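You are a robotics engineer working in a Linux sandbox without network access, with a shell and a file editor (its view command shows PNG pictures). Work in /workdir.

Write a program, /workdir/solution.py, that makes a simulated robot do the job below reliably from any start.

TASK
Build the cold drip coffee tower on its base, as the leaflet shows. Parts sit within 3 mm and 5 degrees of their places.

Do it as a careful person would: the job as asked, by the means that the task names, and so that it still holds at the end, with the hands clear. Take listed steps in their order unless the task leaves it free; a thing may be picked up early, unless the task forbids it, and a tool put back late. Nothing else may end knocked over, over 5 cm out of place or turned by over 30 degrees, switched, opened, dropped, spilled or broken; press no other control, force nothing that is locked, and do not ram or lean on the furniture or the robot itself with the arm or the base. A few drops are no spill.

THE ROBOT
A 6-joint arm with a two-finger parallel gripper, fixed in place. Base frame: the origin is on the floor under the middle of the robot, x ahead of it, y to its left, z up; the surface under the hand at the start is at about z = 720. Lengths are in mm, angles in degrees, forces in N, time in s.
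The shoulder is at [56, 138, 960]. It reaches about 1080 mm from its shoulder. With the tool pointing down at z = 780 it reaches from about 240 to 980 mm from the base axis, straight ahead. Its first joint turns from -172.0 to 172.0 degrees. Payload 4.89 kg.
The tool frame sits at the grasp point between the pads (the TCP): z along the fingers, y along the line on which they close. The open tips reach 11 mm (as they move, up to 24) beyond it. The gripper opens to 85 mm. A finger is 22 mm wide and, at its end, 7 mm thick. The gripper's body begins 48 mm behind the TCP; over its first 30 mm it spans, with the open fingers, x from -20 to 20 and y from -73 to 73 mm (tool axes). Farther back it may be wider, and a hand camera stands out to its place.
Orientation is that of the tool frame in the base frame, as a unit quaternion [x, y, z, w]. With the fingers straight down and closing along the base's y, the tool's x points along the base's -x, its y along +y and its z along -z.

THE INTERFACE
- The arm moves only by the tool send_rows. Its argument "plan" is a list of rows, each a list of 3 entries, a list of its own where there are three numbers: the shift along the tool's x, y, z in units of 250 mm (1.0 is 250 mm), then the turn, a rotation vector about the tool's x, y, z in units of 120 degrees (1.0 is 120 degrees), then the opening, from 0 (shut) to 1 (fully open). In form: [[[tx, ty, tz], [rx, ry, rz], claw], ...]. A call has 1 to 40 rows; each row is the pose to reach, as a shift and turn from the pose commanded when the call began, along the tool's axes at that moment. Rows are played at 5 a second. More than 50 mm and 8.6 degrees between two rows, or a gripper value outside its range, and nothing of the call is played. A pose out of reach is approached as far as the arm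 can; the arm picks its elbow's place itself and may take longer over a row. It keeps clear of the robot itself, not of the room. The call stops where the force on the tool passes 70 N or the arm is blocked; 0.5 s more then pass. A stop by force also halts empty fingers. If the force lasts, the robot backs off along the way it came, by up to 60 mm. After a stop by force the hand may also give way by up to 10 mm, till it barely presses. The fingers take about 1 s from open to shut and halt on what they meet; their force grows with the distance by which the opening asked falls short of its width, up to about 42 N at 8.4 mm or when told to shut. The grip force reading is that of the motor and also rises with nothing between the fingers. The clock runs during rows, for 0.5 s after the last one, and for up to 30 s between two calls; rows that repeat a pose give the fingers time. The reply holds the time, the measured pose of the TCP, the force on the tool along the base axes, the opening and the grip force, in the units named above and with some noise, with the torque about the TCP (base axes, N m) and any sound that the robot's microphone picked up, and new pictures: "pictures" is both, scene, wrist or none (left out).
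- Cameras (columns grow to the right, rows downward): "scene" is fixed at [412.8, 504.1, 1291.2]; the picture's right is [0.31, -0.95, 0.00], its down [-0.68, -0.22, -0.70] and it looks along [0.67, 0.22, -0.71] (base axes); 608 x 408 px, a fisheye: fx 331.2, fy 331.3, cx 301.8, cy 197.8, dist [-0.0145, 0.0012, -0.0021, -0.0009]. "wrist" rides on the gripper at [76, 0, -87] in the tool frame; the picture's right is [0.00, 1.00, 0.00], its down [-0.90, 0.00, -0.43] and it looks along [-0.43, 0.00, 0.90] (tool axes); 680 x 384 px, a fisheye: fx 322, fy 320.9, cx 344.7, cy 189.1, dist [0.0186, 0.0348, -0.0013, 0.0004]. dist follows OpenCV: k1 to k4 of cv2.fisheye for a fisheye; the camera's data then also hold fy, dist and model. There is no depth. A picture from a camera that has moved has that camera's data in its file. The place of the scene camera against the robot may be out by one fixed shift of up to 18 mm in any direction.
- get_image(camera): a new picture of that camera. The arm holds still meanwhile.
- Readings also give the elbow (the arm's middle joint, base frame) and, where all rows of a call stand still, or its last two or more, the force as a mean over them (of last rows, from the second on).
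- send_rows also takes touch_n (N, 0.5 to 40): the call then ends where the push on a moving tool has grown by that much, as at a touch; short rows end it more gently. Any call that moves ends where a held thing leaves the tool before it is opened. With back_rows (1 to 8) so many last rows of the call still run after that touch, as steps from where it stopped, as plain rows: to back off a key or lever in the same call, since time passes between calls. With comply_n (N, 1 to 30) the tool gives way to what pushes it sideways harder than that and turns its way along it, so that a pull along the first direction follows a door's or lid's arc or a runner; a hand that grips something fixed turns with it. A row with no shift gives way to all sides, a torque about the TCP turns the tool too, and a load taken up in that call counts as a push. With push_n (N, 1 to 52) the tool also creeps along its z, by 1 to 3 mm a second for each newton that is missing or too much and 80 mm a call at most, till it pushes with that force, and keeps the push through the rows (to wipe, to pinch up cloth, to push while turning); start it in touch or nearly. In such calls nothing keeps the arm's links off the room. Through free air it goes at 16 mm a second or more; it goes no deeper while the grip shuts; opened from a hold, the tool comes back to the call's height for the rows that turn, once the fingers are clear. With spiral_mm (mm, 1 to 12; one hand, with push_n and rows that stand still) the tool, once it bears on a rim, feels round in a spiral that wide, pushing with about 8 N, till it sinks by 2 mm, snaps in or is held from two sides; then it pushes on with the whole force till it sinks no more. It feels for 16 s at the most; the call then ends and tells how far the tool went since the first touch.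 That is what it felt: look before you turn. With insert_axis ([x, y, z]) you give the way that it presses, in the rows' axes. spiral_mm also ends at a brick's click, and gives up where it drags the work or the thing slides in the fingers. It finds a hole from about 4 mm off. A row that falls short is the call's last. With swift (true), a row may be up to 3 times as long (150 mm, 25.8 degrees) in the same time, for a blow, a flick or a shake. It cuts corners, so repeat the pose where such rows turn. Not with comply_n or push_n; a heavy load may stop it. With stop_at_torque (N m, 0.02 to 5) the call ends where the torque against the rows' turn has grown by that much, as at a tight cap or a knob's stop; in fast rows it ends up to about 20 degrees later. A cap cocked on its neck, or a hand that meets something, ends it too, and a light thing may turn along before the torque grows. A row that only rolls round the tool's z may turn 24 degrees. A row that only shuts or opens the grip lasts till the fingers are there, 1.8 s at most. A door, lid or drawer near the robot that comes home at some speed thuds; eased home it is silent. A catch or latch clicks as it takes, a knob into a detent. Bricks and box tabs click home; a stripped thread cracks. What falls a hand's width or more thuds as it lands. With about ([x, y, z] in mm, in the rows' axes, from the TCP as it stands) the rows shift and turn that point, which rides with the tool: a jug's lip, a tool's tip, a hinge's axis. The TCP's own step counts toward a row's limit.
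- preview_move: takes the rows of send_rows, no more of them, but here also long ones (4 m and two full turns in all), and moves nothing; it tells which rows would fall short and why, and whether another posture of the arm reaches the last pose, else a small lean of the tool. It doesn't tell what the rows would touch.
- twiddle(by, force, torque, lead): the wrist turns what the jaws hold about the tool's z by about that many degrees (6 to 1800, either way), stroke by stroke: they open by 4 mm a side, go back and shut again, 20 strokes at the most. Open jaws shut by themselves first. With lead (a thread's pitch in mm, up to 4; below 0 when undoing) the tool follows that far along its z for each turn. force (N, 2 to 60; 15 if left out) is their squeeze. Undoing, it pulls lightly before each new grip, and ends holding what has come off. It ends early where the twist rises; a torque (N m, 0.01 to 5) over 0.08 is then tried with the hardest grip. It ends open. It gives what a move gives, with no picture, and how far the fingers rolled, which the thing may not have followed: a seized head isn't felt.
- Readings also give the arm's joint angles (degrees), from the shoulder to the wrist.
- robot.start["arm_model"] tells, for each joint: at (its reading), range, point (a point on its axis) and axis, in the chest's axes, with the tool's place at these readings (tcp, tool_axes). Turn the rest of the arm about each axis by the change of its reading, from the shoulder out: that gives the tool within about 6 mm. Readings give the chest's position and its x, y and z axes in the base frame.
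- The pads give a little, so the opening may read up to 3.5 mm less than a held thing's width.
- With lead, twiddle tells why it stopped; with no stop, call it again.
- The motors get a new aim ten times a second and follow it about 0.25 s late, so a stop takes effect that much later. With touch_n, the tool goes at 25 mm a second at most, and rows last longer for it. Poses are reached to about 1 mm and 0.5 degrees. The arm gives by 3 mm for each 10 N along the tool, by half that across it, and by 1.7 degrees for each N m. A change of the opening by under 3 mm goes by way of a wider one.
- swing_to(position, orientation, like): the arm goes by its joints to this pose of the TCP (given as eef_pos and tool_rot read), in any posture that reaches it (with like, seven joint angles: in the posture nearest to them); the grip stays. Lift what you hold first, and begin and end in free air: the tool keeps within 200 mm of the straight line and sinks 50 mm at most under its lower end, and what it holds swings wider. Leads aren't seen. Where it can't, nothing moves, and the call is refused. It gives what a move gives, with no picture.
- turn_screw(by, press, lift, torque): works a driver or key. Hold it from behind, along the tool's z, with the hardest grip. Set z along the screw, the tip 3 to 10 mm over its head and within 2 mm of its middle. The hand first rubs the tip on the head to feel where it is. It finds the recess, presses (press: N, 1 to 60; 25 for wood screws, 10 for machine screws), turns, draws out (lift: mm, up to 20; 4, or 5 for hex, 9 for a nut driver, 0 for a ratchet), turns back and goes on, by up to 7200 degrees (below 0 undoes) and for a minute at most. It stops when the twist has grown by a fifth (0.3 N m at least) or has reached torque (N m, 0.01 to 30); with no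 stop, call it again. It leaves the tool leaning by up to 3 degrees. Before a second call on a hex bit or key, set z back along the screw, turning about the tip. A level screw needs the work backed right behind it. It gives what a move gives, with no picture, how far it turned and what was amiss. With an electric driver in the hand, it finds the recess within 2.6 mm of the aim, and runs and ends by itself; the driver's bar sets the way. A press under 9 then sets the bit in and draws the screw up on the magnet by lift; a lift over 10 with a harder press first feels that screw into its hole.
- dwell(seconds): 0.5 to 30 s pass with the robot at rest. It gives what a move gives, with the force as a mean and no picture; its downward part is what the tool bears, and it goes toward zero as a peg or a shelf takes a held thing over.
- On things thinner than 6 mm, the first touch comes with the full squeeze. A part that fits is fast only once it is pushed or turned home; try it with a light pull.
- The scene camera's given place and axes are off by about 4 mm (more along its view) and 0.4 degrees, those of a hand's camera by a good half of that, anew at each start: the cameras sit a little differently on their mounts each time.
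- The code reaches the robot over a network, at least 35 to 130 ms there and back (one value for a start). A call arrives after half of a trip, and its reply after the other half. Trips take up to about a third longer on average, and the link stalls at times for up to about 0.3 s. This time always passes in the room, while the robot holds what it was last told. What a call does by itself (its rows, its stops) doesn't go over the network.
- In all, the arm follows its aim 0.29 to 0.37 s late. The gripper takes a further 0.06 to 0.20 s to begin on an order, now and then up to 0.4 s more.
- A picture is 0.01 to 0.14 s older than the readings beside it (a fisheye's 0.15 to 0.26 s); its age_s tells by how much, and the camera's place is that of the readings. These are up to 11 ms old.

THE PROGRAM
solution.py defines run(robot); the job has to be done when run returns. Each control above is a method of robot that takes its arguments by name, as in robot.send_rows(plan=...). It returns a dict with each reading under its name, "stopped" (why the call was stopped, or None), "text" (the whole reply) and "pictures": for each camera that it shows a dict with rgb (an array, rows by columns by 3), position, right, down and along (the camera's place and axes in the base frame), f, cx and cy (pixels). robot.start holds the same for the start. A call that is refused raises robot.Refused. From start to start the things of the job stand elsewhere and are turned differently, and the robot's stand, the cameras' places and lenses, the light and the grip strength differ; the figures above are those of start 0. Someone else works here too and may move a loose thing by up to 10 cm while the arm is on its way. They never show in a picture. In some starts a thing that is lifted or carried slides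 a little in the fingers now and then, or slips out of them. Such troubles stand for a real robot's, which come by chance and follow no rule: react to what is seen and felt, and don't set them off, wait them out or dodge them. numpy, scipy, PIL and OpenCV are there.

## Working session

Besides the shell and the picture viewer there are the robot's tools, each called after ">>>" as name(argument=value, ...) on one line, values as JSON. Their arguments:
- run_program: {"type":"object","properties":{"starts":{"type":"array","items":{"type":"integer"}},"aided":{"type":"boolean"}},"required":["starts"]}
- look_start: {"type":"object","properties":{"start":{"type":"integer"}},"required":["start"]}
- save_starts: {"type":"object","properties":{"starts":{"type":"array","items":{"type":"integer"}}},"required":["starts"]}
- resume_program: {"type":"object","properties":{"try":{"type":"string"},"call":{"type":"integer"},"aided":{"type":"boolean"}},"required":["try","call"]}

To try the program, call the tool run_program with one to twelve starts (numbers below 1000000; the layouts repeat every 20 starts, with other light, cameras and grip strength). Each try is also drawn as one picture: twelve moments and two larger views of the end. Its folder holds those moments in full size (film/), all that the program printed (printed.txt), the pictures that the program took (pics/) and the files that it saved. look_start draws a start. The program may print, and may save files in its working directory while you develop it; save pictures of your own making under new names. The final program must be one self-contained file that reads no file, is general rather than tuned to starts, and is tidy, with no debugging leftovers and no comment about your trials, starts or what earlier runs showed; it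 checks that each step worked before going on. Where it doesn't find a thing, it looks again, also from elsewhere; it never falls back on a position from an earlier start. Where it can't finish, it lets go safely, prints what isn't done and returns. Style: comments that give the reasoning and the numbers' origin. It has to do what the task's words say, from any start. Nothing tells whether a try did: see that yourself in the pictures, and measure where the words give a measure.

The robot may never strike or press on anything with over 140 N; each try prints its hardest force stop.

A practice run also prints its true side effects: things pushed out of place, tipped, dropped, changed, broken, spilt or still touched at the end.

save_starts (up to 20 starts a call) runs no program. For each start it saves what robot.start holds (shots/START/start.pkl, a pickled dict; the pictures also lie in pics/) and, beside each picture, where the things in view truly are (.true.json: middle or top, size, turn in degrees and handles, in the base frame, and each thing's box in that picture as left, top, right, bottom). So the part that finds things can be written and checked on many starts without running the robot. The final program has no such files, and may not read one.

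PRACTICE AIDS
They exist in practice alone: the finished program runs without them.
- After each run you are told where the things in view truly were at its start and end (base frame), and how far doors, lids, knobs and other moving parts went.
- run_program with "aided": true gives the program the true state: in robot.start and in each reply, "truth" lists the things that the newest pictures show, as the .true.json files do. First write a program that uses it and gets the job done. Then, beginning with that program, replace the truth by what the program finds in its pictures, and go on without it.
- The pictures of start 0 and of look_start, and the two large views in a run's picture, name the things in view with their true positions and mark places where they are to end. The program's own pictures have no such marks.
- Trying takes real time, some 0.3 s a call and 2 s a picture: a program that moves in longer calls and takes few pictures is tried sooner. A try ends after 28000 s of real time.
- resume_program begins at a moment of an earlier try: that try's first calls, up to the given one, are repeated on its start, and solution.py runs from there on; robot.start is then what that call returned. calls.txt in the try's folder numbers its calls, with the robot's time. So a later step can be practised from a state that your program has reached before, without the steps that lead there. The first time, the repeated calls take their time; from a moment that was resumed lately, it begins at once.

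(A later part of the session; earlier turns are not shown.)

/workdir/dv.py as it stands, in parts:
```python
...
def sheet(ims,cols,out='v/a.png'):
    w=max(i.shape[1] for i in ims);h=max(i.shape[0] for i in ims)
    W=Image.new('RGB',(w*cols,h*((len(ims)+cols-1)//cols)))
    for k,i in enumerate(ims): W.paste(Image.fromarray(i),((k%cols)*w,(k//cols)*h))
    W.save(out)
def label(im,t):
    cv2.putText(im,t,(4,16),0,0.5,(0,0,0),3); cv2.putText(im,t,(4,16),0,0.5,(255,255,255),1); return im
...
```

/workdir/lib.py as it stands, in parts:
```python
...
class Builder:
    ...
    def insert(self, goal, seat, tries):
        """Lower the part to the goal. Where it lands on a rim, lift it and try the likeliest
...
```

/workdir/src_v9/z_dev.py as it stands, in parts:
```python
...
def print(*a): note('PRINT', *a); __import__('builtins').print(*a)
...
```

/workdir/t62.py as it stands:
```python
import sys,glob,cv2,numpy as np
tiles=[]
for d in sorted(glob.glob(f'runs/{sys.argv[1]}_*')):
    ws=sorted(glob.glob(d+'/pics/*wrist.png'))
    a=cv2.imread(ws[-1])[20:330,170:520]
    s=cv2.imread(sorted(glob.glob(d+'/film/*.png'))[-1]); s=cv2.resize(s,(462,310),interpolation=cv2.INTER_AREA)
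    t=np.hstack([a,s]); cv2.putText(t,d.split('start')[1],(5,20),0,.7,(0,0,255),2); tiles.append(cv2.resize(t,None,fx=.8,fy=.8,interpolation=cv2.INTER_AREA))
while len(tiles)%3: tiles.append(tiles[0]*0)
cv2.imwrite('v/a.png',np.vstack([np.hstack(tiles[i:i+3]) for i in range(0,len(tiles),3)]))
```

View /workdir/v/a.png

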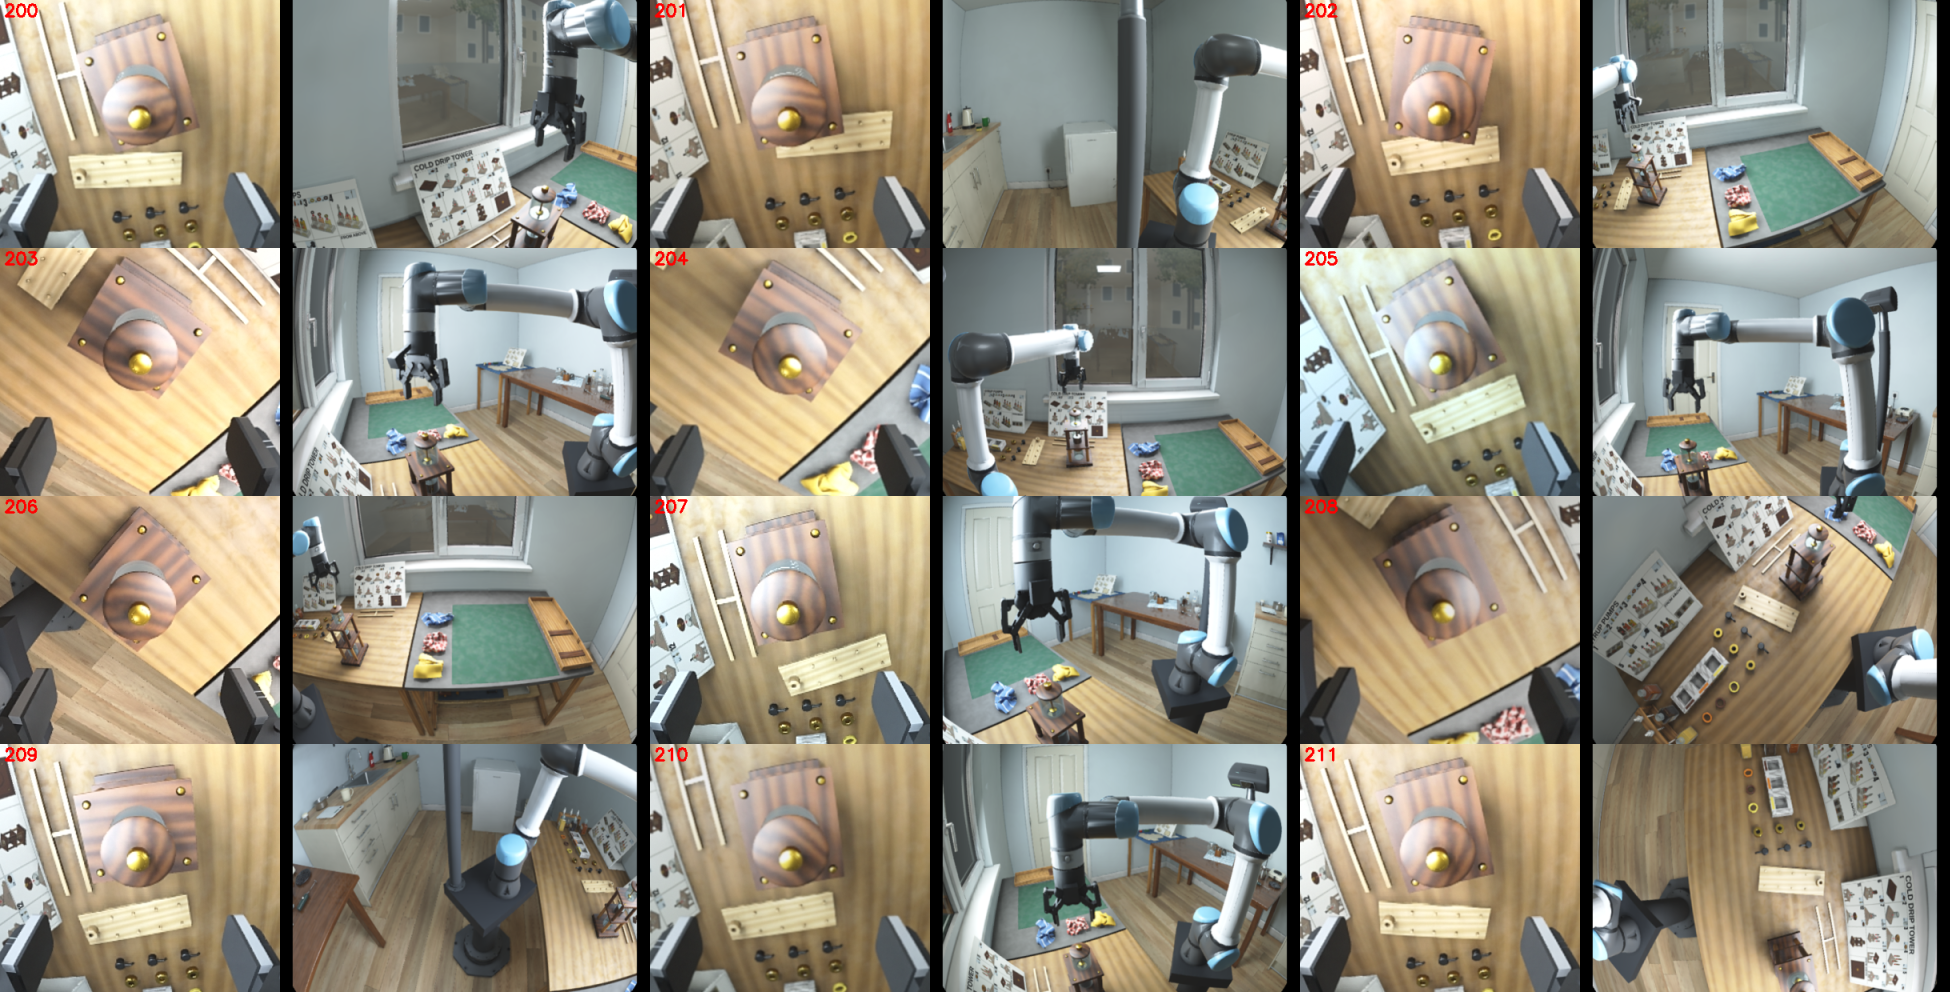

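>>> run_program(starts=[212,213,214,215,216,217,218,219,220,221,222,223])

```text
start 212: the program ran to its end; ended at 949 s after 562 calls; force stops 0; side effects: none; picture: runs/027_start212/film.png
truly, at the start (base frame, mm): tower base middle [518.0, 76.0, 737.0], turned 47.0 degrees; pale post middle [442.0, 387.0, 786.0], turned -57.0 degrees; pale post middle [514.0, 372.0, 786.0], turned -57.0 degrees; pale post middle [529.0, 444.0, 786.0], turned -57.0 degrees; pale post middle [601.0, 430.0, 786.0], turned -57.0 degrees; holed deck middle [723.0, 380.0, 737.0], turned -45.0 degrees; dark post middle [471.0, 344.0, 786.0], turned -57.0 degrees; dark post middle [485.0, 416.0, 786.0], turned -57.0 degrees; dark post middle [557.0, 401.0, 786.0], turned -57.0 degrees; dark post middle [572.0, 473.0, 786.0], turned -57.0 degrees; holed deck middle [833.0, 270.0, 737.0], turned -45.0 degrees; catch glass middle [742.0, 111.0, 753.0], turned 1.0 degrees; cork ring middle [722.0, -65.0, 727.0], turned -29.0 degrees; coffee chamber middle [396.0, 228.0, 758.0], turned 112.0 degrees; drip spreader middle [561.0, 245.0, 740.0], turned -60.0 degrees; water reservoir middle [678.0, 204.0, 757.0], turned -58.0 degrees
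truly, at the end (base frame, mm): tower base middle [518.0, 76.0, 737.0], turned 47.0 degrees; pale post middle [454.0, 67.0, 797.0], turned -59.0 degrees; pale post middle [523.0, 140.0, 797.0], turned -45.0 degrees; pale post middle [582.0, 85.0, 797.0], turned -45.0 degrees; holed deck middle [518.0, 77.0, 944.0], turned -133.0 degrees; dark post middle [523.0, 141.0, 895.0], turned -75.0 degrees; dark post middle [454.0, 68.0, 895.0], turned -105.0 degrees; dark post middle [582.0, 85.0, 895.0], turned -98.0 degrees; holed deck middle [518.0, 77.0, 834.0], turned -133.0 degrees; catch glass middle [518.0, 76.0, 767.0], turned 1.0 degrees; coffee chamber middle [518.0, 76.0, 863.0], turned 97.0 degrees; drip spreader middle [518.0, 77.0, 894.0], turned -75.0 degrees; water reservoir middle [518.0, 77.0, 974.0], turned -57.0 degrees; drip valve middle [518.0, 77.0, 966.0], turned 79.0 degrees; walnut lid middle [519.0, 77.0, 1019.0], turned 178.0 degrees
The tower is built.

start 213: the program ran to its end; ended at 940 s after 524 calls; force stops 0; side effects: none; picture: runs/027_start213/film.png
truly, at the start (base frame, mm): tower base middle [489.0, 274.0, 737.0], turned -47.0 degrees; pale post middle [185.0, 371.0, 786.0], turned -60.0 degrees; pale post middle [256.0, 352.0, 786.0], turned -60.0 degrees; pale post middle [275.0, 423.0, 786.0], turned -60.0 degrees; pale post middle [346.0, 404.0, 786.0], turned -60.0 degrees; holed deck middle [546.0, 416.0, 737.0], turned -45.0 degrees; dark post middle [211.0, 326.0, 786.0], turned -60.0 degrees; dark post middle [230.0, 397.0, 786.0], turned -60.0 degrees; dark post middle [301.0, 378.0, 786.0], turned -60.0 degrees; dark post middle [320.0, 449.0, 786.0], turned -60.0 degrees; holed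 deck middle [656.0, 305.0, 737.0], turned -45.0 degrees; catch glass middle [483.0, 76.0, 753.0], turned 164.0 degrees; cork ring middle [558.0, 29.0, 727.0], turned -136.0 degrees; coffee chamber middle [375.0, 220.0, 758.0], turned 126.0 degrees; drip spreader middle [424.0, 137.0, 740.0], turned 14.0 degrees; water reservoir middle [733.0, 208.0, 757.0], turned -158.0 degrees
truly, at the end (base frame, mm): tower base middle [489.0, 274.0, 737.0], turned -47.0 degrees; pale post middle [493.0, 210.0, 797.0], turned -120.0 degrees; pale post middle [425.0, 283.0, 797.0], turned -120.0 degrees; pale post middle [552.0, 264.0, 797.0], turned -120.0 degrees; holed deck middle [488.0, 273.0, 834.0], turned -47.0 degrees; dark post middle [493.0, 210.0, 895.0], turned 0.0 degrees; dark post middle [425.0, 283.0, 895.0], turned -90.0 degrees; dark post middle [483.0, 337.0, 895.0], turned -75.0 degrees; dark post middle [553.0, 264.0, 895.0], turned -90.0 degrees; holed deck middle [489.0, 273.0, 944.0], turned -47.0 degrees; catch glass middle [490.0, 274.0, 767.0], turned -166.0 degrees; coffee chamber middle [488.0, 273.0, 863.0], turned 127.0 degrees; drip spreader middle [488.0, 273.0, 894.0], turned 30.0 degrees; water reservoir middle [489.0, 274.0, 974.0], turned -144.0 degrees; drip valve middle [489.0, 274.0, 966.0], turned 116.0 degrees; walnut lid middle [489.0, 273.0, 1019.0], turned -164.0 degrees
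The tower is built.

start 214: the program ran to its end; ended at 1113 s after 599 calls; force stops 0; side effects: none; picture: runs/027_start214/film.png
truly, at the start (base frame, mm): tower base middle [685.0, 314.0, 737.0], turned 9.0 degrees; pale post middle [478.0, 492.0, 786.0], turned -42.0 degrees; pale post middle [552.0, 496.0, 786.0], turned -42.0 degrees; pale post middle [548.0, 570.0, 786.0], turned -42.0 degrees; pale post middle [621.0, 574.0, 786.0], turned -42.0 degrees; holed deck middle [723.0, 522.0, 737.0], turned -45.0 degrees; dark post middle [517.0, 457.0, 786.0], turned -42.0 degrees; dark post middle [513.0, 531.0, 786.0], turned -42.0 degrees; dark post middle [586.0, 535.0, 786.0], turned -42.0 degrees; dark post middle [582.0, 608.0, 786.0], turned -42.0 degrees; holed deck middle [833.0, 412.0, 737.0], turned -45.0 degrees; catch glass middle [896.0, 256.0, 753.0], turned 170.0 degrees; cork ring middle [628.0, 50.0, 727.0], turned -60.0 degrees; coffee chamber middle [406.0, 407.0, 758.0], turned -57.0 degrees; drip spreader middle [482.0, 351.0, 740.0], turned -166.0 degrees; water reservoir middle [793.0, 208.0, 757.0], turned 115.0 degrees
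truly, at the end (base frame, mm): tower base middle [685.0, 314.0, 737.0], turned 9.0 degrees; pale post middle [629.0, 346.0, 797.0], turned -30.0 degrees; pale post middle [641.0, 267.0, 797.0], turned -30.0 degrees; pale post middle [728.0, 362.0, 797.0], turned -30.0 degrees; holed deck middle [685.0, 315.0, 834.0], turned -171.0 degrees; dark post middle [641.0, 267.0, 895.0], turned -60.0 degrees; dark post middle [740.0, 282.0, 895.0], turned -60.0 degrees; dark post middle [728.0, 361.0, 895.0], turned -60.0 degrees; dark post middle [629.0, 347.0, 895.0], turned -60.0 degrees; holed deck middle [684.0, 314.0, 944.0], turned -171.0 degrees; coffee chamber middle [686.0, 315.0, 863.0], turned -71.0 degrees; water reservoir middle [685.0, 314.0, 974.0], turned 130.0 degrees; drip valve middle [684.0, 314.0, 966.0], turned 117.0 degrees; walnut lid middle [684.0, 314.0, 1019.0], turned -124.0 degrees; shelf rest middle [778.0, 467.0, 726.0], turned -45.0 degrees
catch glass: it slipped out of the fingers; trying again
catch glass: it slipped out of the fingers; trying again
The tower is built.

start 215: the program ran to its end; ended at 1009 s after 540 calls; force stops 0; side effects: none; picture: runs/027_start215/film.png
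truly, at the start (base frame, mm): tower base middle [764.0, 273.0, 737.0], turned 147.0 degrees; pale post middle [514.0, 453.0, 786.0], turned -47.0 degrees; pale post middle [587.0, 451.0, 786.0], turned -47.0 degrees; pale post middle [590.0, 524.0, 786.0], turned -47.0 degrees; pale post middle [663.0, 522.0, 786.0], turned -47.0 degrees; holed deck middle [793.0, 451.0, 737.0], turned -45.0 degrees; dark post middle [549.0, 415.0, 786.0], turned -47.0 degrees; dark post middle [552.0, 489.0, 786.0], turned -47.0 degrees; dark post middle [625.0, 486.0, 786.0], turned -47.0 degrees; dark post middle [628.0, 560.0, 786.0], turned -47.0 degrees; holed deck middle [904.0, 341.0, 737.0], turned -45.0 degrees; catch glass middle [566.0, 254.0, 753.0], turned -154.0 degrees; cork ring middle [803.0, 46.0, 727.0], turned -173.0 degrees; coffee chamber middle [462.0, 314.0, 758.0], turned -69.0 degrees; drip spreader middle [658.0, 396.0, 740.0], turned -89.0 degrees; water reservoir middle [673.0, 112.0, 757.0], turned -147.0 degrees
truly, at the end (base frame, mm): tower base middle [764.0, 273.0, 737.0], turned 147.0 degrees; pale post middle [744.0, 334.0, 797.0], turned -30.0 degrees; pale post middle [700.0, 267.0, 797.0], turned -30.0 degrees; holed deck middle [763.0, 273.0, 944.0], turned -33.0 degrees; dark post middle [700.0, 267.0, 895.0], turned -60.0 degrees; dark post middle [827.0, 279.0, 895.0], turned -60.0 degrees; dark post middle [743.0, 333.0, 895.0], turned -60.0 degrees; holed deck middle [765.0, 273.0, 834.0], turned -33.0 degrees; coffee chamber middle [764.0, 273.0, 863.0], turned -84.0 degrees; water reservoir middle [764.0, 273.0, 974.0], turned -132.0 degrees; drip valve middle [764.0, 274.0, 966.0], turned 73.0 degrees; walnut lid middle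 [764.0, 274.0, 1019.0], turned -124.0 degrees; shelf rest middle [849.0, 396.0, 726.0], turned -45.0 degrees; tower leaflet middle [963.0, 510.0, 853.0], turned -45.0 degrees
The tower is built.

start 216: the program ran to its end; ended at 916 s after 543 calls; force stops 0; side effects: none; picture: runs/027_start216/film.png
truly, at the start (base frame, mm): tower base middle [720.0, 321.0, 737.0], turned -48.0 degrees; pale post middle [452.0, 342.0, 786.0], turned -41.0 degrees; pale post middle [526.0, 348.0, 786.0], turned -41.0 degrees; pale post middle [520.0, 421.0, 786.0], turned -41.0 degrees; pale post middle [593.0, 427.0, 786.0], turned -41.0 degrees; holed deck middle [779.0, 458.0, 737.0], turned -45.0 degrees; dark post middle [492.0, 308.0, 786.0], turned -41.0 degrees; dark post middle [486.0, 381.0, 786.0], turned -41.0 degrees; dark post middle [559.0, 387.0, 786.0], turned -41.0 degrees; dark post middle [554.0, 461.0, 786.0], turned -41.0 degrees; holed deck middle [890.0, 348.0, 737.0], turned -45.0 degrees; catch glass middle [712.0, 83.0, 753.0], turned -37.0 degrees; cork ring middle [824.0, 12.0, 727.0], turned 115.0 degrees; coffee chamber middle [667.0, 165.0, 758.0], turned -137.0 degrees; drip spreader middle [604.0, 268.0, 740.0], turned -25.0 degrees; water reservoir middle [982.0, 206.0, 757.0], turned 9.0 degrees
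truly, at the end (base frame, mm): tower base middle [720.0, 321.0, 737.0], turned -48.0 degrees; pale post middle [716.0, 385.0, 797.0], turned -45.0 degrees; pale post middle [657.0, 332.0, 797.0], turned -30.0 degrees; holed deck middle [721.0, 321.0, 834.0], turned -48.0 degrees; dark post middle [716.0, 385.0, 895.0], turned -46.0 degrees; dark post middle [723.0, 257.0, 895.0], turned -60.0 degrees; dark post middle [784.0, 310.0, 895.0], turned -45.0 degrees; dark post middle [657.0, 332.0, 895.0], turned -60.0 degrees; holed deck middle [720.0, 321.0, 944.0], turned 132.0 degrees; coffee chamber middle [720.0, 320.0, 863.0], turned -122.0 degrees; water reservoir middle [721.0, 320.0, 974.0], turned 26.0 degrees; drip valve middle [721.0, 320.0, 966.0], turned -109.0 degrees; walnut lid middle [721.0, 320.0, 1019.0], turned -145.0 degrees; shelf rest middle [835.0, 403.0, 726.0], turned -45.0 degrees; tower leaflet middle [963.0, 510.0, 853.0], turned -45.0 degrees
The tower is built.

start 217: the program ran to its end; ended at 907 s after 517 calls; force stops 0; side effects: none; picture: runs/027_start217/film.png
truly, at the start (base frame, mm): tower base middle [735.0, 283.0, 737.0], turned -45.0 degrees; pale post middle [489.0, 401.0, 786.0], turned -47.0 degrees; pale post middle [563.0, 399.0, 786.0], turned -47.0 degrees; pale post middle [565.0, 472.0, 786.0], turned -47.0 degrees; pale post middle [639.0, 470.0, 786.0], turned -47.0 degrees; holed deck middle [796.0, 432.0, 737.0], turned -46.0 degrees; dark post middle [525.0, 363.0, 786.0], turned -47.0 degrees; dark post middle [527.0, 437.0, 786.0], turned -47.0 degrees; dark post middle [601.0, 434.0, 786.0], turned -47.0 degrees; dark post middle [603.0, 508.0, 786.0], turned -47.0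 degrees; holed deck middle [905.0, 320.0, 737.0], turned -46.0 degrees; catch glass middle [719.0, 28.0, 753.0], turned 67.0 degrees; cork ring middle [849.0, 17.0, 727.0], turned 69.0 degrees; coffee chamber middle [668.0, 401.0, 758.0], turned 35.0 degrees; drip spreader middle [575.0, 277.0, 740.0], turned -78.0 degrees; water reservoir middle [555.0, 141.0, 757.0], turned -84.0 degrees
truly, at the end (base frame, mm): tower base middle [735.0, 283.0, 737.0], turned -45.0 degrees; pale post middle [742.0, 219.0, 797.0], turned -45.0 degrees; pale post middle [728.0, 347.0, 797.0], turned -30.0 degrees; pale post middle [672.0, 290.0, 797.0], turned -30.0 degrees; holed deck middle [735.0, 282.0, 834.0], turned -45.0 degrees; dark post middle [671.0, 290.0, 895.0], turned -60.0 degrees; dark post middle [742.0, 219.0, 895.0], turned -75.0 degrees; dark post middle [728.0, 346.0, 895.0], turned -60.0 degrees; dark post middle [799.0, 275.0, 895.0], turned -60.0 degrees; holed deck middle [735.0, 282.0, 944.0], turned 135.0 degrees; catch glass middle [736.0, 282.0, 767.0], turned 99.0 degrees; coffee chamber middle [735.0, 283.0, 863.0], turned 50.0 degrees; drip spreader middle [735.0, 283.0, 894.0], turned -77.0 degrees; water reservoir middle [735.0, 282.0, 974.0], turned -69.0 degrees; drip valve middle [735.0, 282.0, 966.0], turned 116.0 degrees; walnut lid middle [735.0, 282.0, 1019.0], turned -35.0 degrees
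The tower is built.

start 218: the program ran to its end; ended at 877 s after 516 calls; force stops 0; side effects: none; picture: runs/027_start218/film.png
truly, at the start (base frame, mm): tower base middle [629.0, 247.0, 737.0], turned -45.0 degrees; pale post middle [410.0, 369.0, 786.0], turned -41.0 degrees; pale post middle [483.0, 374.0, 786.0], turned -41.0 degrees; pale post middle [479.0, 447.0, 786.0], turned -41.0 degrees; pale post middle [552.0, 452.0, 786.0], turned -41.0 degrees; holed deck middle [687.0, 384.0, 737.0], turned -42.0 degrees; dark post middle [449.0, 335.0, 786.0], turned -41.0 degrees; dark post middle [444.0, 408.0, 786.0], turned -41.0 degrees; dark post middle [518.0, 413.0, 786.0], turned -41.0 degrees; dark post middle [513.0, 486.0, 786.0], turned -41.0 degrees; holed deck middle [803.0, 280.0, 737.0], turned -42.0 degrees; catch glass middle [911.0, 172.0, 753.0], turned -62.0 degrees; cork ring middle [596.0, 35.0, 727.0], turned -159.0 degrees; coffee chamber middle [422.0, 125.0, 758.0], turned -83.0 degrees; drip spreader middle [555.0, 336.0, 740.0], turned -50.0 degrees; water reservoir middle [690.0, 89.0, 757.0], turned -113.0 degrees
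truly, at the end (base frame, mm): tower base middle [629.0, 247.0, 737.0], turned -45.0 degrees; pale post middle [636.0, 184.0, 797.0], turned -45.0 degrees; pale post middle [622.0, 311.0, 797.0], turned -30.0 degrees; pale post middle [566.0, 255.0, 797.0], turned -30.0 degrees; holed deck middle [630.0, 247.0, 834.0], turned -46.0 degrees; dark post middle [566.0, 255.0, 895.0], turned -45.0 degrees; dark post middle [636.0, 184.0, 895.0], turned -75.0 degrees; dark post middle [693.0, 240.0, 895.0], turned -63.0 degrees; dark post middle [622.0, 312.0, 895.0], turned -60.0 degrees; holed deck middle [629.0, 248.0, 944.0], turned -45.0 degrees; catch glass middle [630.0, 248.0, 767.0], turned -46.0 degrees; coffee chamber middle [630.0, 247.0, 863.0], turned -68.0 degrees; drip spreader middle [630.0, 247.0, 894.0], turned -5.0 degrees; water reservoir middle [628.0, 248.0, 974.0], turned -101.0 degrees; drip valve middle [629.0, 248.0, 966.0], turned 94.0 degrees; walnut lid middle [629.0, 248.0, 1019.0], turned 73.0 degrees
The tower is built.

start 219: the program ran to its end; ended at 922 s after 539 calls; force stops 0; side effects: none; picture: runs/027_start219/film.png
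truly, at the start (base frame, mm): tower base middle [636.0, 227.0, 737.0], turned 20.0 degrees; pale post middle [417.0, 406.0, 786.0], turned -37.0 degrees; pale post middle [490.0, 417.0, 786.0], turned -37.0 degrees; pale post middle [479.0, 490.0, 786.0], turned -37.0 degrees; pale post middle [552.0, 501.0, 786.0], turned -37.0 degrees; holed deck middle [687.0, 416.0, 737.0], turned -45.0 degrees; dark post middle [459.0, 376.0, 786.0], turned -37.0 degrees; dark post middle [448.0, 448.0, 786.0], turned -37.0 degrees; dark post middle [521.0, 459.0, 786.0], turned -37.0 degrees; dark post middle [510.0, 532.0, 786.0], turned -37.0 degrees; holed deck middle [798.0, 305.0, 737.0], turned -45.0 degrees; catch glass middle [714.0, 39.0, 753.0], turned -23.0 degrees; cork ring middle [555.0, 10.0, 727.0], turned 37.0 degrees; coffee chamber middle [486.0, 126.0, 758.0], turned -48.0 degrees; drip spreader middle [433.0, 279.0, 740.0], turned -56.0 degrees; water reservoir middle [898.0, 176.0, 757.0], turned 124.0 degrees
truly, at the end (base frame, mm): tower base middle [636.0, 227.0, 737.0], turned 20.0 degrees; pale post middle [575.0, 247.0, 797.0], turned -30.0 degrees; pale post middle [669.0, 282.0, 797.0], turned -30.0 degrees; holed deck middle [635.0, 227.0, 834.0], turned -160.0 degrees; dark post middle [575.0, 247.0, 895.0], turned -45.0 degrees; dark post middle [696.0, 206.0, 895.0], turned -74.0 degrees; dark post middle [668.0, 282.0, 895.0], turned -60.0 degrees; dark post middle [602.0, 173.0, 895.0], turned -75.0 degrees; holed deck middle [636.0, 228.0, 944.0], turned 20.0 degrees; catch glass middle [635.0, 227.0, 767.0], turned 7.0 degrees; coffee chamber middle [635.0, 226.0, 863.0], turned -33.0 degrees; water reservoir middle [636.0,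 227.0, 974.0], turned 139.0 degrees; drip valve middle [635.0, 227.0, 966.0], turned 116.0 degrees; walnut lid middle [637.0, 227.0, 1019.0], turned 28.0 degrees; shelf rest middle [742.0, 361.0, 726.0], turned -45.0 degrees
The tower is built.

start 220: the program ran to its end; ended at 983 s after 598 calls; force stops 0; side effects: none; picture: runs/027_start220/film.png
truly, at the start (base frame, mm): tower base middle [628.0, 375.0, 737.0], turned -37.0 degrees; pale post middle [415.0, 553.0, 786.0], turned -53.0 degrees; pale post middle [488.0, 544.0, 786.0], turned -53.0 degrees; pale post middle [498.0, 617.0, 786.0], turned -53.0 degrees; pale post middle [571.0, 607.0, 786.0], turned -53.0 degrees; holed deck middle [678.0, 532.0, 737.0], turned -44.0 degrees; dark post middle [447.0, 512.0, 786.0], turned -53.0 degrees; dark post middle [457.0, 585.0, 786.0], turned -53.0 degrees; dark post middle [529.0, 575.0, 786.0], turned -53.0 degrees; dark post middle [539.0, 648.0, 786.0], turned -53.0 degrees; holed deck middle [790.0, 423.0, 737.0], turned -44.0 degrees; catch glass middle [859.0, 235.0, 753.0], turned -143.0 degrees; cork ring middle [732.0, 255.0, 727.0], turned -16.0 degrees; coffee chamber middle [423.0, 340.0, 758.0], turned 53.0 degrees; drip spreader middle [562.0, 492.0, 740.0], turned 39.0 degrees; water reservoir middle [652.0, 153.0, 757.0], turned 75.0 degrees
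truly, at the end (base frame, mm): tower base middle [628.0, 375.0, 737.0], turned -37.0 degrees; pale post middle [612.0, 437.0, 797.0], turned -105.0 degrees; pale post middle [564.0, 373.0, 797.0], turned -105.0 degrees; holed deck middle [628.0, 375.0, 834.0], turned 143.0 degrees; dark post middle [644.0, 313.0, 895.0], turned -76.0 degrees; dark post middle [564.0, 374.0, 895.0], turned -71.0 degrees; dark post middle [693.0, 378.0, 895.0], turned -75.0 degrees; dark post middle [612.0, 437.0, 895.0], turned -60.0 degrees; holed deck middle [628.0, 376.0, 944.0], turned -37.0 degrees; water reservoir middle [627.0, 375.0, 974.0], turned 94.0 degrees; drip valve middle [627.0, 376.0, 966.0], turned 79.0 degrees; walnut lid middle [627.0, 375.0, 1019.0], turned 85.0 degrees; shelf rest middle [734.0, 477.0, 726.0], turned -44.0 degrees
deck: it slipped out of the fingers; trying again
dark post: it slipped out of the fingers; trying again
The tower is built.

start 221: the program ran to its end; ended at 1241 s after 691 calls; force stops 0; side effects: none; picture: runs/027_start221/film.png
truly, at the start (base frame, mm): tower base middle [541.0, 278.0, 737.0], turned -42.0 degrees; pale post middle [275.0, 303.0, 786.0], turned -50.0 degrees; pale post middle [348.0, 296.0, 786.0], turned -50.0 degrees; pale post middle [355.0, 369.0, 786.0], turned -50.0 degrees; pale post middle [429.0, 362.0, 786.0], turned -50.0 degrees; holed deck middle [617.0, 416.0, 737.0], turned -45.0 degrees; dark post middle [308.0, 263.0, 786.0], turned -50.0 degrees; dark post middle [315.0, 336.0, 786.0], turned -50.0 degrees; dark post middle [388.0, 329.0, 786.0], turned -50.0 degrees; dark post middle [395.0, 402.0, 786.0], turned -50.0 degrees; holed deck middle [727.0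, 305.0, 737.0], turned -45.0 degrees; catch glass middle [552.0, 91.0, 753.0], turned 47.0 degrees; cork ring middle [658.0, 45.0, 727.0], turned 125.0 degrees; coffee chamber middle [489.0, 141.0, 758.0], turned 24.0 degrees; drip spreader middle [294.0, 412.0, 740.0], turned 144.0 degrees; water reservoir middle [623.0, 178.0, 757.0], turned 128.0 degrees
truly, at the end (base frame, mm): tower base middle [541.0, 278.0, 737.0], turned -42.0 degrees; pale post middle [531.0, 342.0, 797.0], turned -15.0 degrees; pale post middle [477.0, 282.0, 797.0], turned -30.0 degrees; pale post middle [605.0, 274.0, 797.0], turned -30.0 degrees; holed deck middle [542.0, 278.0, 834.0], turned -42.0 degrees; dark post middle [477.0, 282.0, 895.0], turned -64.0 degrees; dark post middle [551.0, 215.0, 895.0], turned -75.0 degrees; dark post middle [605.0, 274.0, 895.0], turned -60.0 degrees; dark post middle [531.0, 342.0, 896.0], turned -61.0 degrees; holed deck middle [542.0, 278.0, 944.0], turned -42.0 degrees; coffee chamber middle [541.0, 279.0, 863.0], turned 40.0 degrees; water reservoir middle [542.0, 278.0, 974.0], turned 43.0 degrees; drip valve middle [543.0, 277.0, 966.0], turned -86.0 degrees; walnut lid middle [542.0, 277.0, 1019.0], turned -103.0 degrees; shelf rest middle [672.0, 361.0, 726.0], turned -45.0 degrees; peg board middle [373.0, 350.0, 736.0], turned -51.0 degrees
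drip spreader: it slipped out of the fingers; trying again
valve: it slipped out of the fingers; trying again
The tower is built.

start 222: the program ran to its end; ended at 869 s after 517 calls; force stops 0; side effects: none; picture: runs/027_start222/film.png
truly, at the start (base frame, mm): tower base middle [532.0, 341.0, 737.0], turned -63.0 degrees; pale post middle [317.0, 450.0, 786.0], turned -46.0 degrees; pale post middle [390.0, 449.0, 786.0], turned -46.0 degrees; pale post middle [392.0, 523.0, 786.0], turned -46.0 degrees; pale post middle [465.0, 521.0, 786.0], turned -46.0 degrees; holed deck middle [617.0, 486.0, 737.0], turned -45.0 degrees; dark post middle [353.0, 413.0, 786.0], turned -46.0 degrees; dark post middle [354.0, 486.0, 786.0], turned -46.0 degrees; dark post middle [428.0, 485.0, 786.0], turned -46.0 degrees; dark post middle [429.0, 559.0, 786.0], turned -46.0 degrees; holed deck middle [727.0, 376.0, 737.0], turned -45.0 degrees; catch glass middle [392.0, 279.0, 753.0], turned -171.0 degrees; cork ring middle [469.0, 182.0, 727.0], turned -128.0 degrees; coffee chamber middle [296.0, 205.0, 758.0], turned -100.0 degrees; drip spreader middle [583.0, 202.0, 740.0], turned 136.0 degrees; water reservoir middle [768.0, 224.0, 757.0], turned 51.0 degrees
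truly, at the end (base frame, mm): tower base middle [532.0, 341.0, 737.0], turned -63.0 degrees; pale post middle [474.0, 369.0, 797.0], turned -30.0 degrees; pale post middle [546.0, 404.0, 797.0], turned -105.0 degrees; holed deck middle [532.0, 341.0, 834.0], turned -64.0 degrees; dark post middle [474.0, 369.0, 895.0], turned -60.0 degrees; dark post middle [519.0, 279.0, 895.0], turned -75.0 degrees; dark post middle [546.0, 404.0, 895.0], turned -59.0 degrees; dark post middle [591.0, 314.0, 895.0], turned -74.0 degrees; holed deck middle [532.0, 341.0, 944.0], turned -64.0 degrees; catch glass middle [532.0, 343.0, 767.0], turned -156.0 degrees; coffee chamber middle [533.0, 340.0, 863.0], turned -10.0 degrees; drip spreader middle [533.0, 339.0, 894.0], turned 151.0 degrees; water reservoir middle [533.0, 341.0, 974.0], turned 81.0 degrees; drip valve middle [533.0, 341.0, 966.0], turned 94.0 degrees; walnut lid middle [534.0, 341.0, 1019.0], turned -170.0 degrees; shelf rest middle [672.0, 431.0, 726.0], turned -45.0 degrees
The tower is built.

start 223: the program ran to its end; ended at 925 s after 526 calls; force stops 0; side effects: none; picture: runs/027_start223/film.png
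truly, at the start (base frame, mm): tower base middle [645.0, 252.0, 737.0], turned -38.0 degrees; pale post middle [436.0, 331.0, 786.0], turned -45.0 degrees; pale post middle [509.0, 331.0, 786.0], turned -45.0 degrees; pale post middle [509.0, 404.0, 786.0], turned -45.0 degrees; pale post middle [583.0, 404.0, 786.0], turned -45.0 degrees; holed deck middle [723.0, 380.0, 737.0], turned -45.0 degrees; dark post middle [472.0, 294.0, 786.0], turned -45.0 degrees; dark post middle [472.0, 368.0, 786.0], turned -45.0 degrees; dark post middle [546.0, 368.0, 786.0], turned -45.0 degrees; dark post middle [546.0, 441.0, 786.0], turned -45.0 degrees; holed deck middle [833.0, 270.0, 737.0], turned -45.0 degrees; catch glass middle [711.0, -74.0, 753.0], turned -163.0 degrees; cork ring middle [791.0, 166.0, 727.0], turned 136.0 degrees; coffee chamber middle [549.0, 135.0, 758.0], turned 122.0 degrees; drip spreader middle [426.0, 409.0, 740.0], turned 133.0 degrees; water reservoir middle [687.0, 102.0, 757.0], turned 137.0 degrees
truly, at the end (base frame, mm): tower base middle [645.0, 252.0, 737.0], turned -38.0 degrees; pale post middle [630.0, 314.0, 797.0], turned -30.0 degrees; pale post middle [581.0, 251.0, 797.0], turned -30.0 degrees; pale post middle [709.0, 252.0, 797.0], turned -30.0 degrees; holed deck middle [646.0, 252.0, 834.0], turned -38.0 degrees; dark post middle [630.0, 314.0, 895.0], turned -45.0 degrees; dark post middle [709.0, 252.0, 895.0], turned -60.0 degrees; dark post middle [581.0, 252.0, 895.0], turned -60.0 degrees; holed deck middle [645.0, 252.0, 944.0], turned -38.0 degrees; catch glass middle [645.0, 252.0, 767.0], turned -132.0 degrees; coffee chamber middle [646.0, 251.0, 863.0], turned 137.0 degrees; water reservoir middle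 [645.0, 251.0, 974.0], turned 164.0 degrees; drip valve middle [645.0, 251.0, 966.0], turned -154.0 degrees; walnut lid middle [645.0, 251.0, 1019.0], turned -157.0 degrees; shelf rest middle [778.0, 325.0, 726.0], turned -45.0 degrees; peg board middle [528.0, 387.0, 736.0], turned -45.0 degrees
The tower is built.
```

```bash
cd /workdir && cat t63.py t55.py; python3 t62.py 027
```

```text
import sys,glob,json,re,pickle,numpy as np
from lib import *
d=sys.argv[1]; st=pickle.load(open(f'shots/{int(d.split("start")[1])%20}/start.pkl','rb'))
given=inverse(reading_pose(st))@picture_pose(st['pictures']['wrist'])
lo,hi=int(sys.argv[2]),int(sys.argv[3])
for f in sorted(glob.glob(d+'/pics/*_wrist.json')):
    n=int(re.search(r'(\d+)_wrist',f)[1])
    if lo<=n<=hi:
        t=picture_pose(json.load(open(f)))@inverse(given); print(n,t[:3,3].round(1),round(heading(t[:3,1])-90),round(angle_between(t[:3,2],-UP),1))
from dv import *
d=sys.argv[1]; ims=[]
for n in sys.argv[2:]:
    ims.append(label(np.array(Image.open(f'{d}/pics/{int(n):03d}_wrist.png').convert('RGB')),n))
sheet(ims,2)
```

View /workdir/v/a.png

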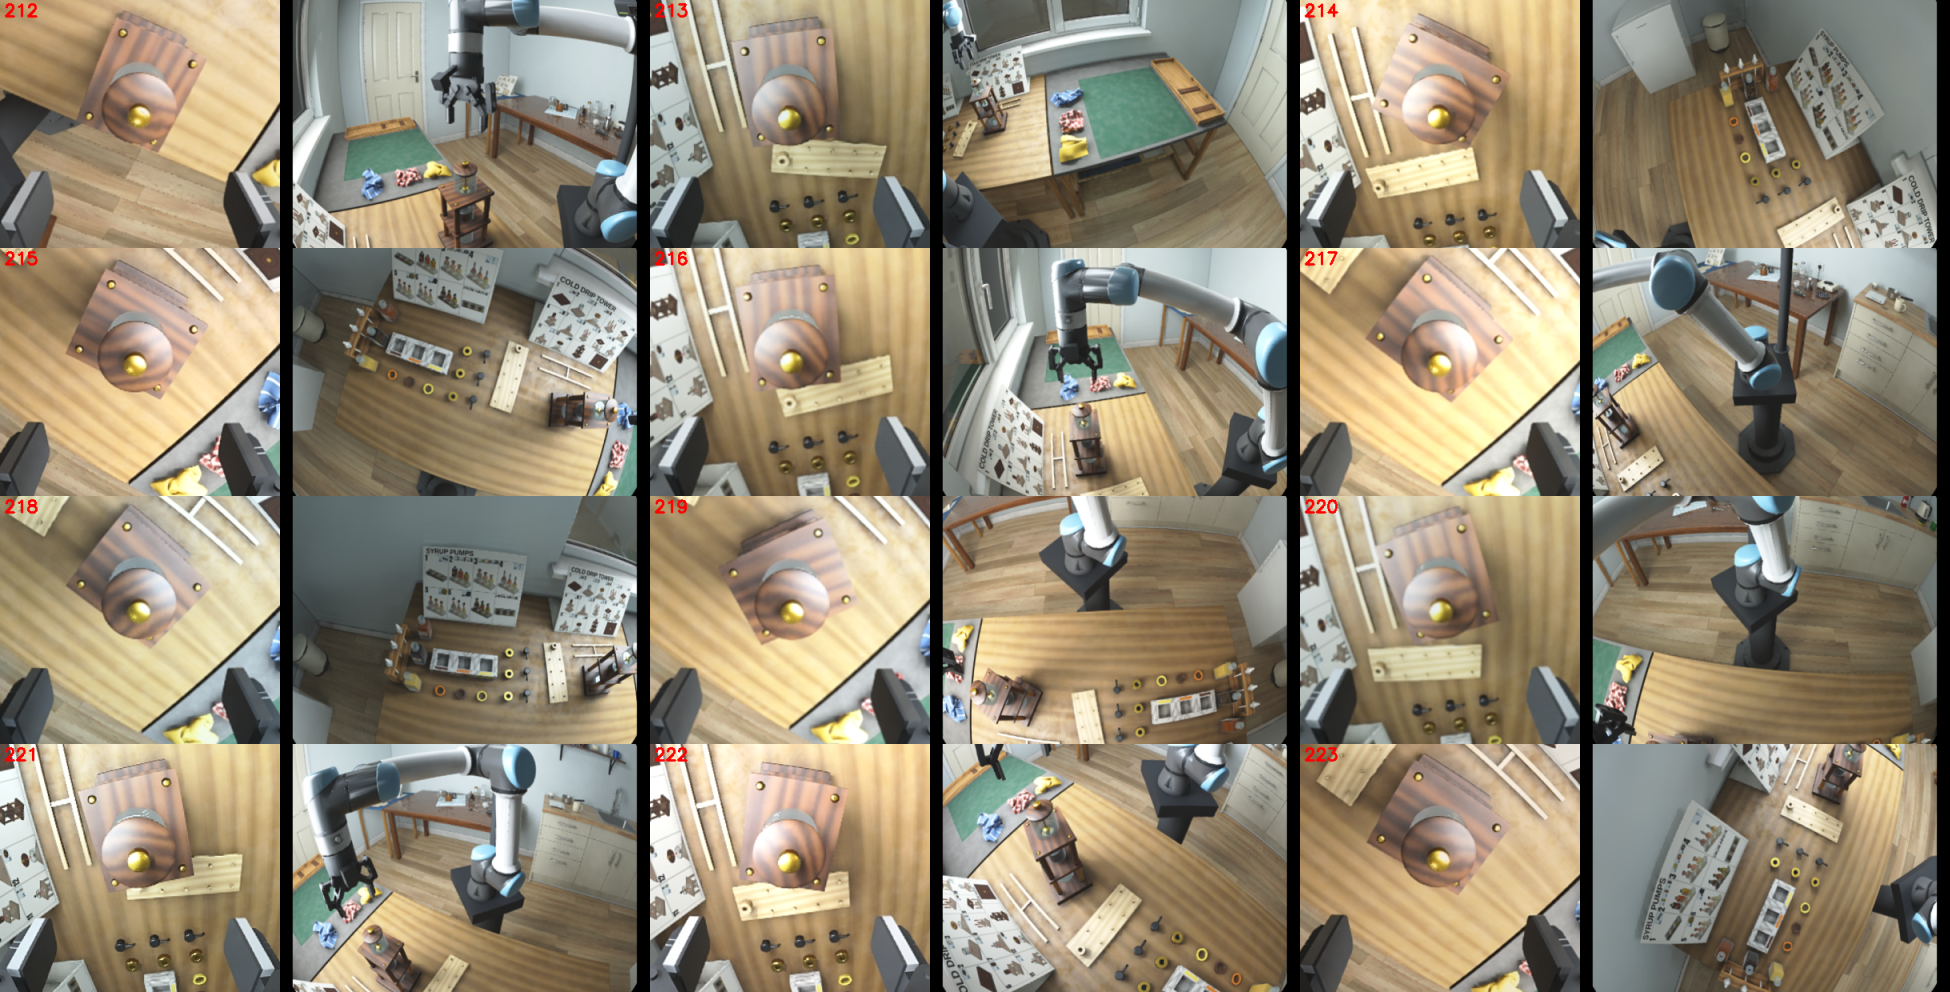

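```bash
cd /workdir && python3 -c "
from PIL import Image
for s in (214,221): print(Image.open(f'runs/027_start{s}/film.png').size)
"; ls runs/027_start221/film; python3 t63.py runs/027_start221 255 400 | head -50 | paste - - -; python3 t63.py runs/027_start214 55 220 | head -50 | paste - - -
```

```text
(1280, 1000)
(1280, 1000)
00_0s.png
01_50s.png
02_105s.png
03_149s.png
04_209s.png
05_298s.png
06_412s.png
07_569s.png
08_780s.png
09_918s.png
10_1075s.png
11_1241s.png
260 [548.4 213.  913.5] 15 0.7	266 [552.5 213.6 914.1] -95 0.2	269 [640.4 439.4 854.4] -45 0.3
271 [641.9 438.9 777.2] -45 0.1	280 [510.8 193.4 916.1] -43 0.1	283 [565.1 302.4 894.6] -43 0.3
289 [564.8 301.7 935.8] -43 0.5	292 [540.1 278.2 936.8] 65 0.1	296 [488.2 141.2 893.3] 0 0.2
298 [488.7 140.5 825.9] 0 0.2	307 [554.1 355.3 953.9] 15 0.3	312 [540.  278.8 929.5] 15 0.6
319 [539.  277.8 987. ] 15 0.3	322 [541.5 277.3 984.6] -235 0.4	325 [293.9 410.5 870.8] 45 0.0
327 [293.  412.2 796.5] 45 0.0	336 [296.6 411.6 980.1] -66 0.1	339 [293.9 413.5 980.1] 44 0.3
342 [294.5 410.5 980.5] -206 0.3	347 [301.  413.3 889. ] -66 0.2	350 [298.2 412.8 890.4] 44 0.2
353 [299.1 409.9 890.2] -206 0.1	356 [298.4 413.  871.1] 45 0.3	358 [297.4 415.3 796.9] 45 0.3
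367 [624.8 227.3 992.9] 15 0.1	370 [541.  277.4 968.2] 15 0.3	376 [ 539.6  280.3 1011.4] 15 0.6
379 [ 541.3  277.3 1010. ] -235 0.1	383 [386.8 328.3 931.3] 25 0.2	385 [386.9 330.1 879.7] 25 0.2
393 [704.7 180.8 994.8] 15 0.4	396 [606.3 274.1 972.4] 15 0.4	
56 [569.9 551.8 893.9] -223 0.3	60 [570.2 551.4 893.5] 37 0.1	64 [568.4 553.4 893.6] -63 0.3
71 [686.8 312.5 844.1] -255 0.3	76 [685.7 314.  844.7] -74 0.3	80 [897.5 254.3 881.9] 15 0.1
82 [897.9 253.2 815.6] 15 0.1	92 [896.3 258.  979.6] -102 0.2	95 [897.1 256.  979.3] 8 0.2
99 [897.8 256.1 979.4] -242 0.4	104 [943.  174.3 889. ] -107 0.3	107 [943.1 172.5 889.3] 3 0.2
111 [944.3 174.2 888.8] -247 0.1	116 [942.3 175.2 860. ] -75 0.1	118 [941.9 175.8 806. ] -75 0.5
126 [428.3 222.9 791.5] -75 0.4	135 [435.3 197.2 863.7] -75 44.8	137 [437.5 197.9 800.6] -76 45.1
146 [430.  222.5 979.2] -97 0.3	150 [430.5 221.3 979.7] 13 0.2	153 [432.3 221.4 979.7] -237 0.2
158 [418.7 109.9 889. ] -114 0.2	161 [418.1 108.4 889.2] -4 0.1	165 [419.7 109.4 889.3] -254 0.3
169 [414.9  84.7 862.4] -97 44.7	171 [414.4  84.6 800.9] -97 45.1	179 [420.7 224.3 812.5] -15 44.5
188 [429.4 221.3 882.1] 15 0.3	190 [429.1 221.  814.7] 30 0.3	198 [690.6 432.7 857.6] 15 0.3
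201 [687.1 311.6 833.9] 15 0.3	208 [684.2 314.5 881. ] 15 0.6	212 [687.8 313.  881.7] -235 0.2
215 [629.6  48.2 849.3] -15 0.4	217 [628.1  46.6 763. ] -15 0.2	
```

```bash
cd /workdir && python3 t63.py runs/027_start214 218 245; python3 - <<'E'
from dv import *
ims=[]
for s,ns in ((214,(104,158,212)),(221,(376,379))):
    for n in ns: ims.append(label(np.array(Image.open(f'runs/027_start{s}/pics/{n:03d}_wrist.png').convert('RGB')),f'{s} {n}'))
f=sorted(glob.glob('runs/027_start214/pics/2[34]*_wrist.png'))[2]
ims.insert(3,label(np.array(Image.open(f).convert('RGB')),f))
sheet(ims,2)
E
```

```text
225 [771.  263.7 868.6] 15 0.2
228 [684.8 312.8 845.1] 15 0.0
234 [685.7 312.2 908.8] 15 0.5
238 [688.  313.4 907.5] -235 0.4
241 [622.2 571.  921.1] 4 0.1
243 [622.2 572.3 878.6] 3 0.1
```

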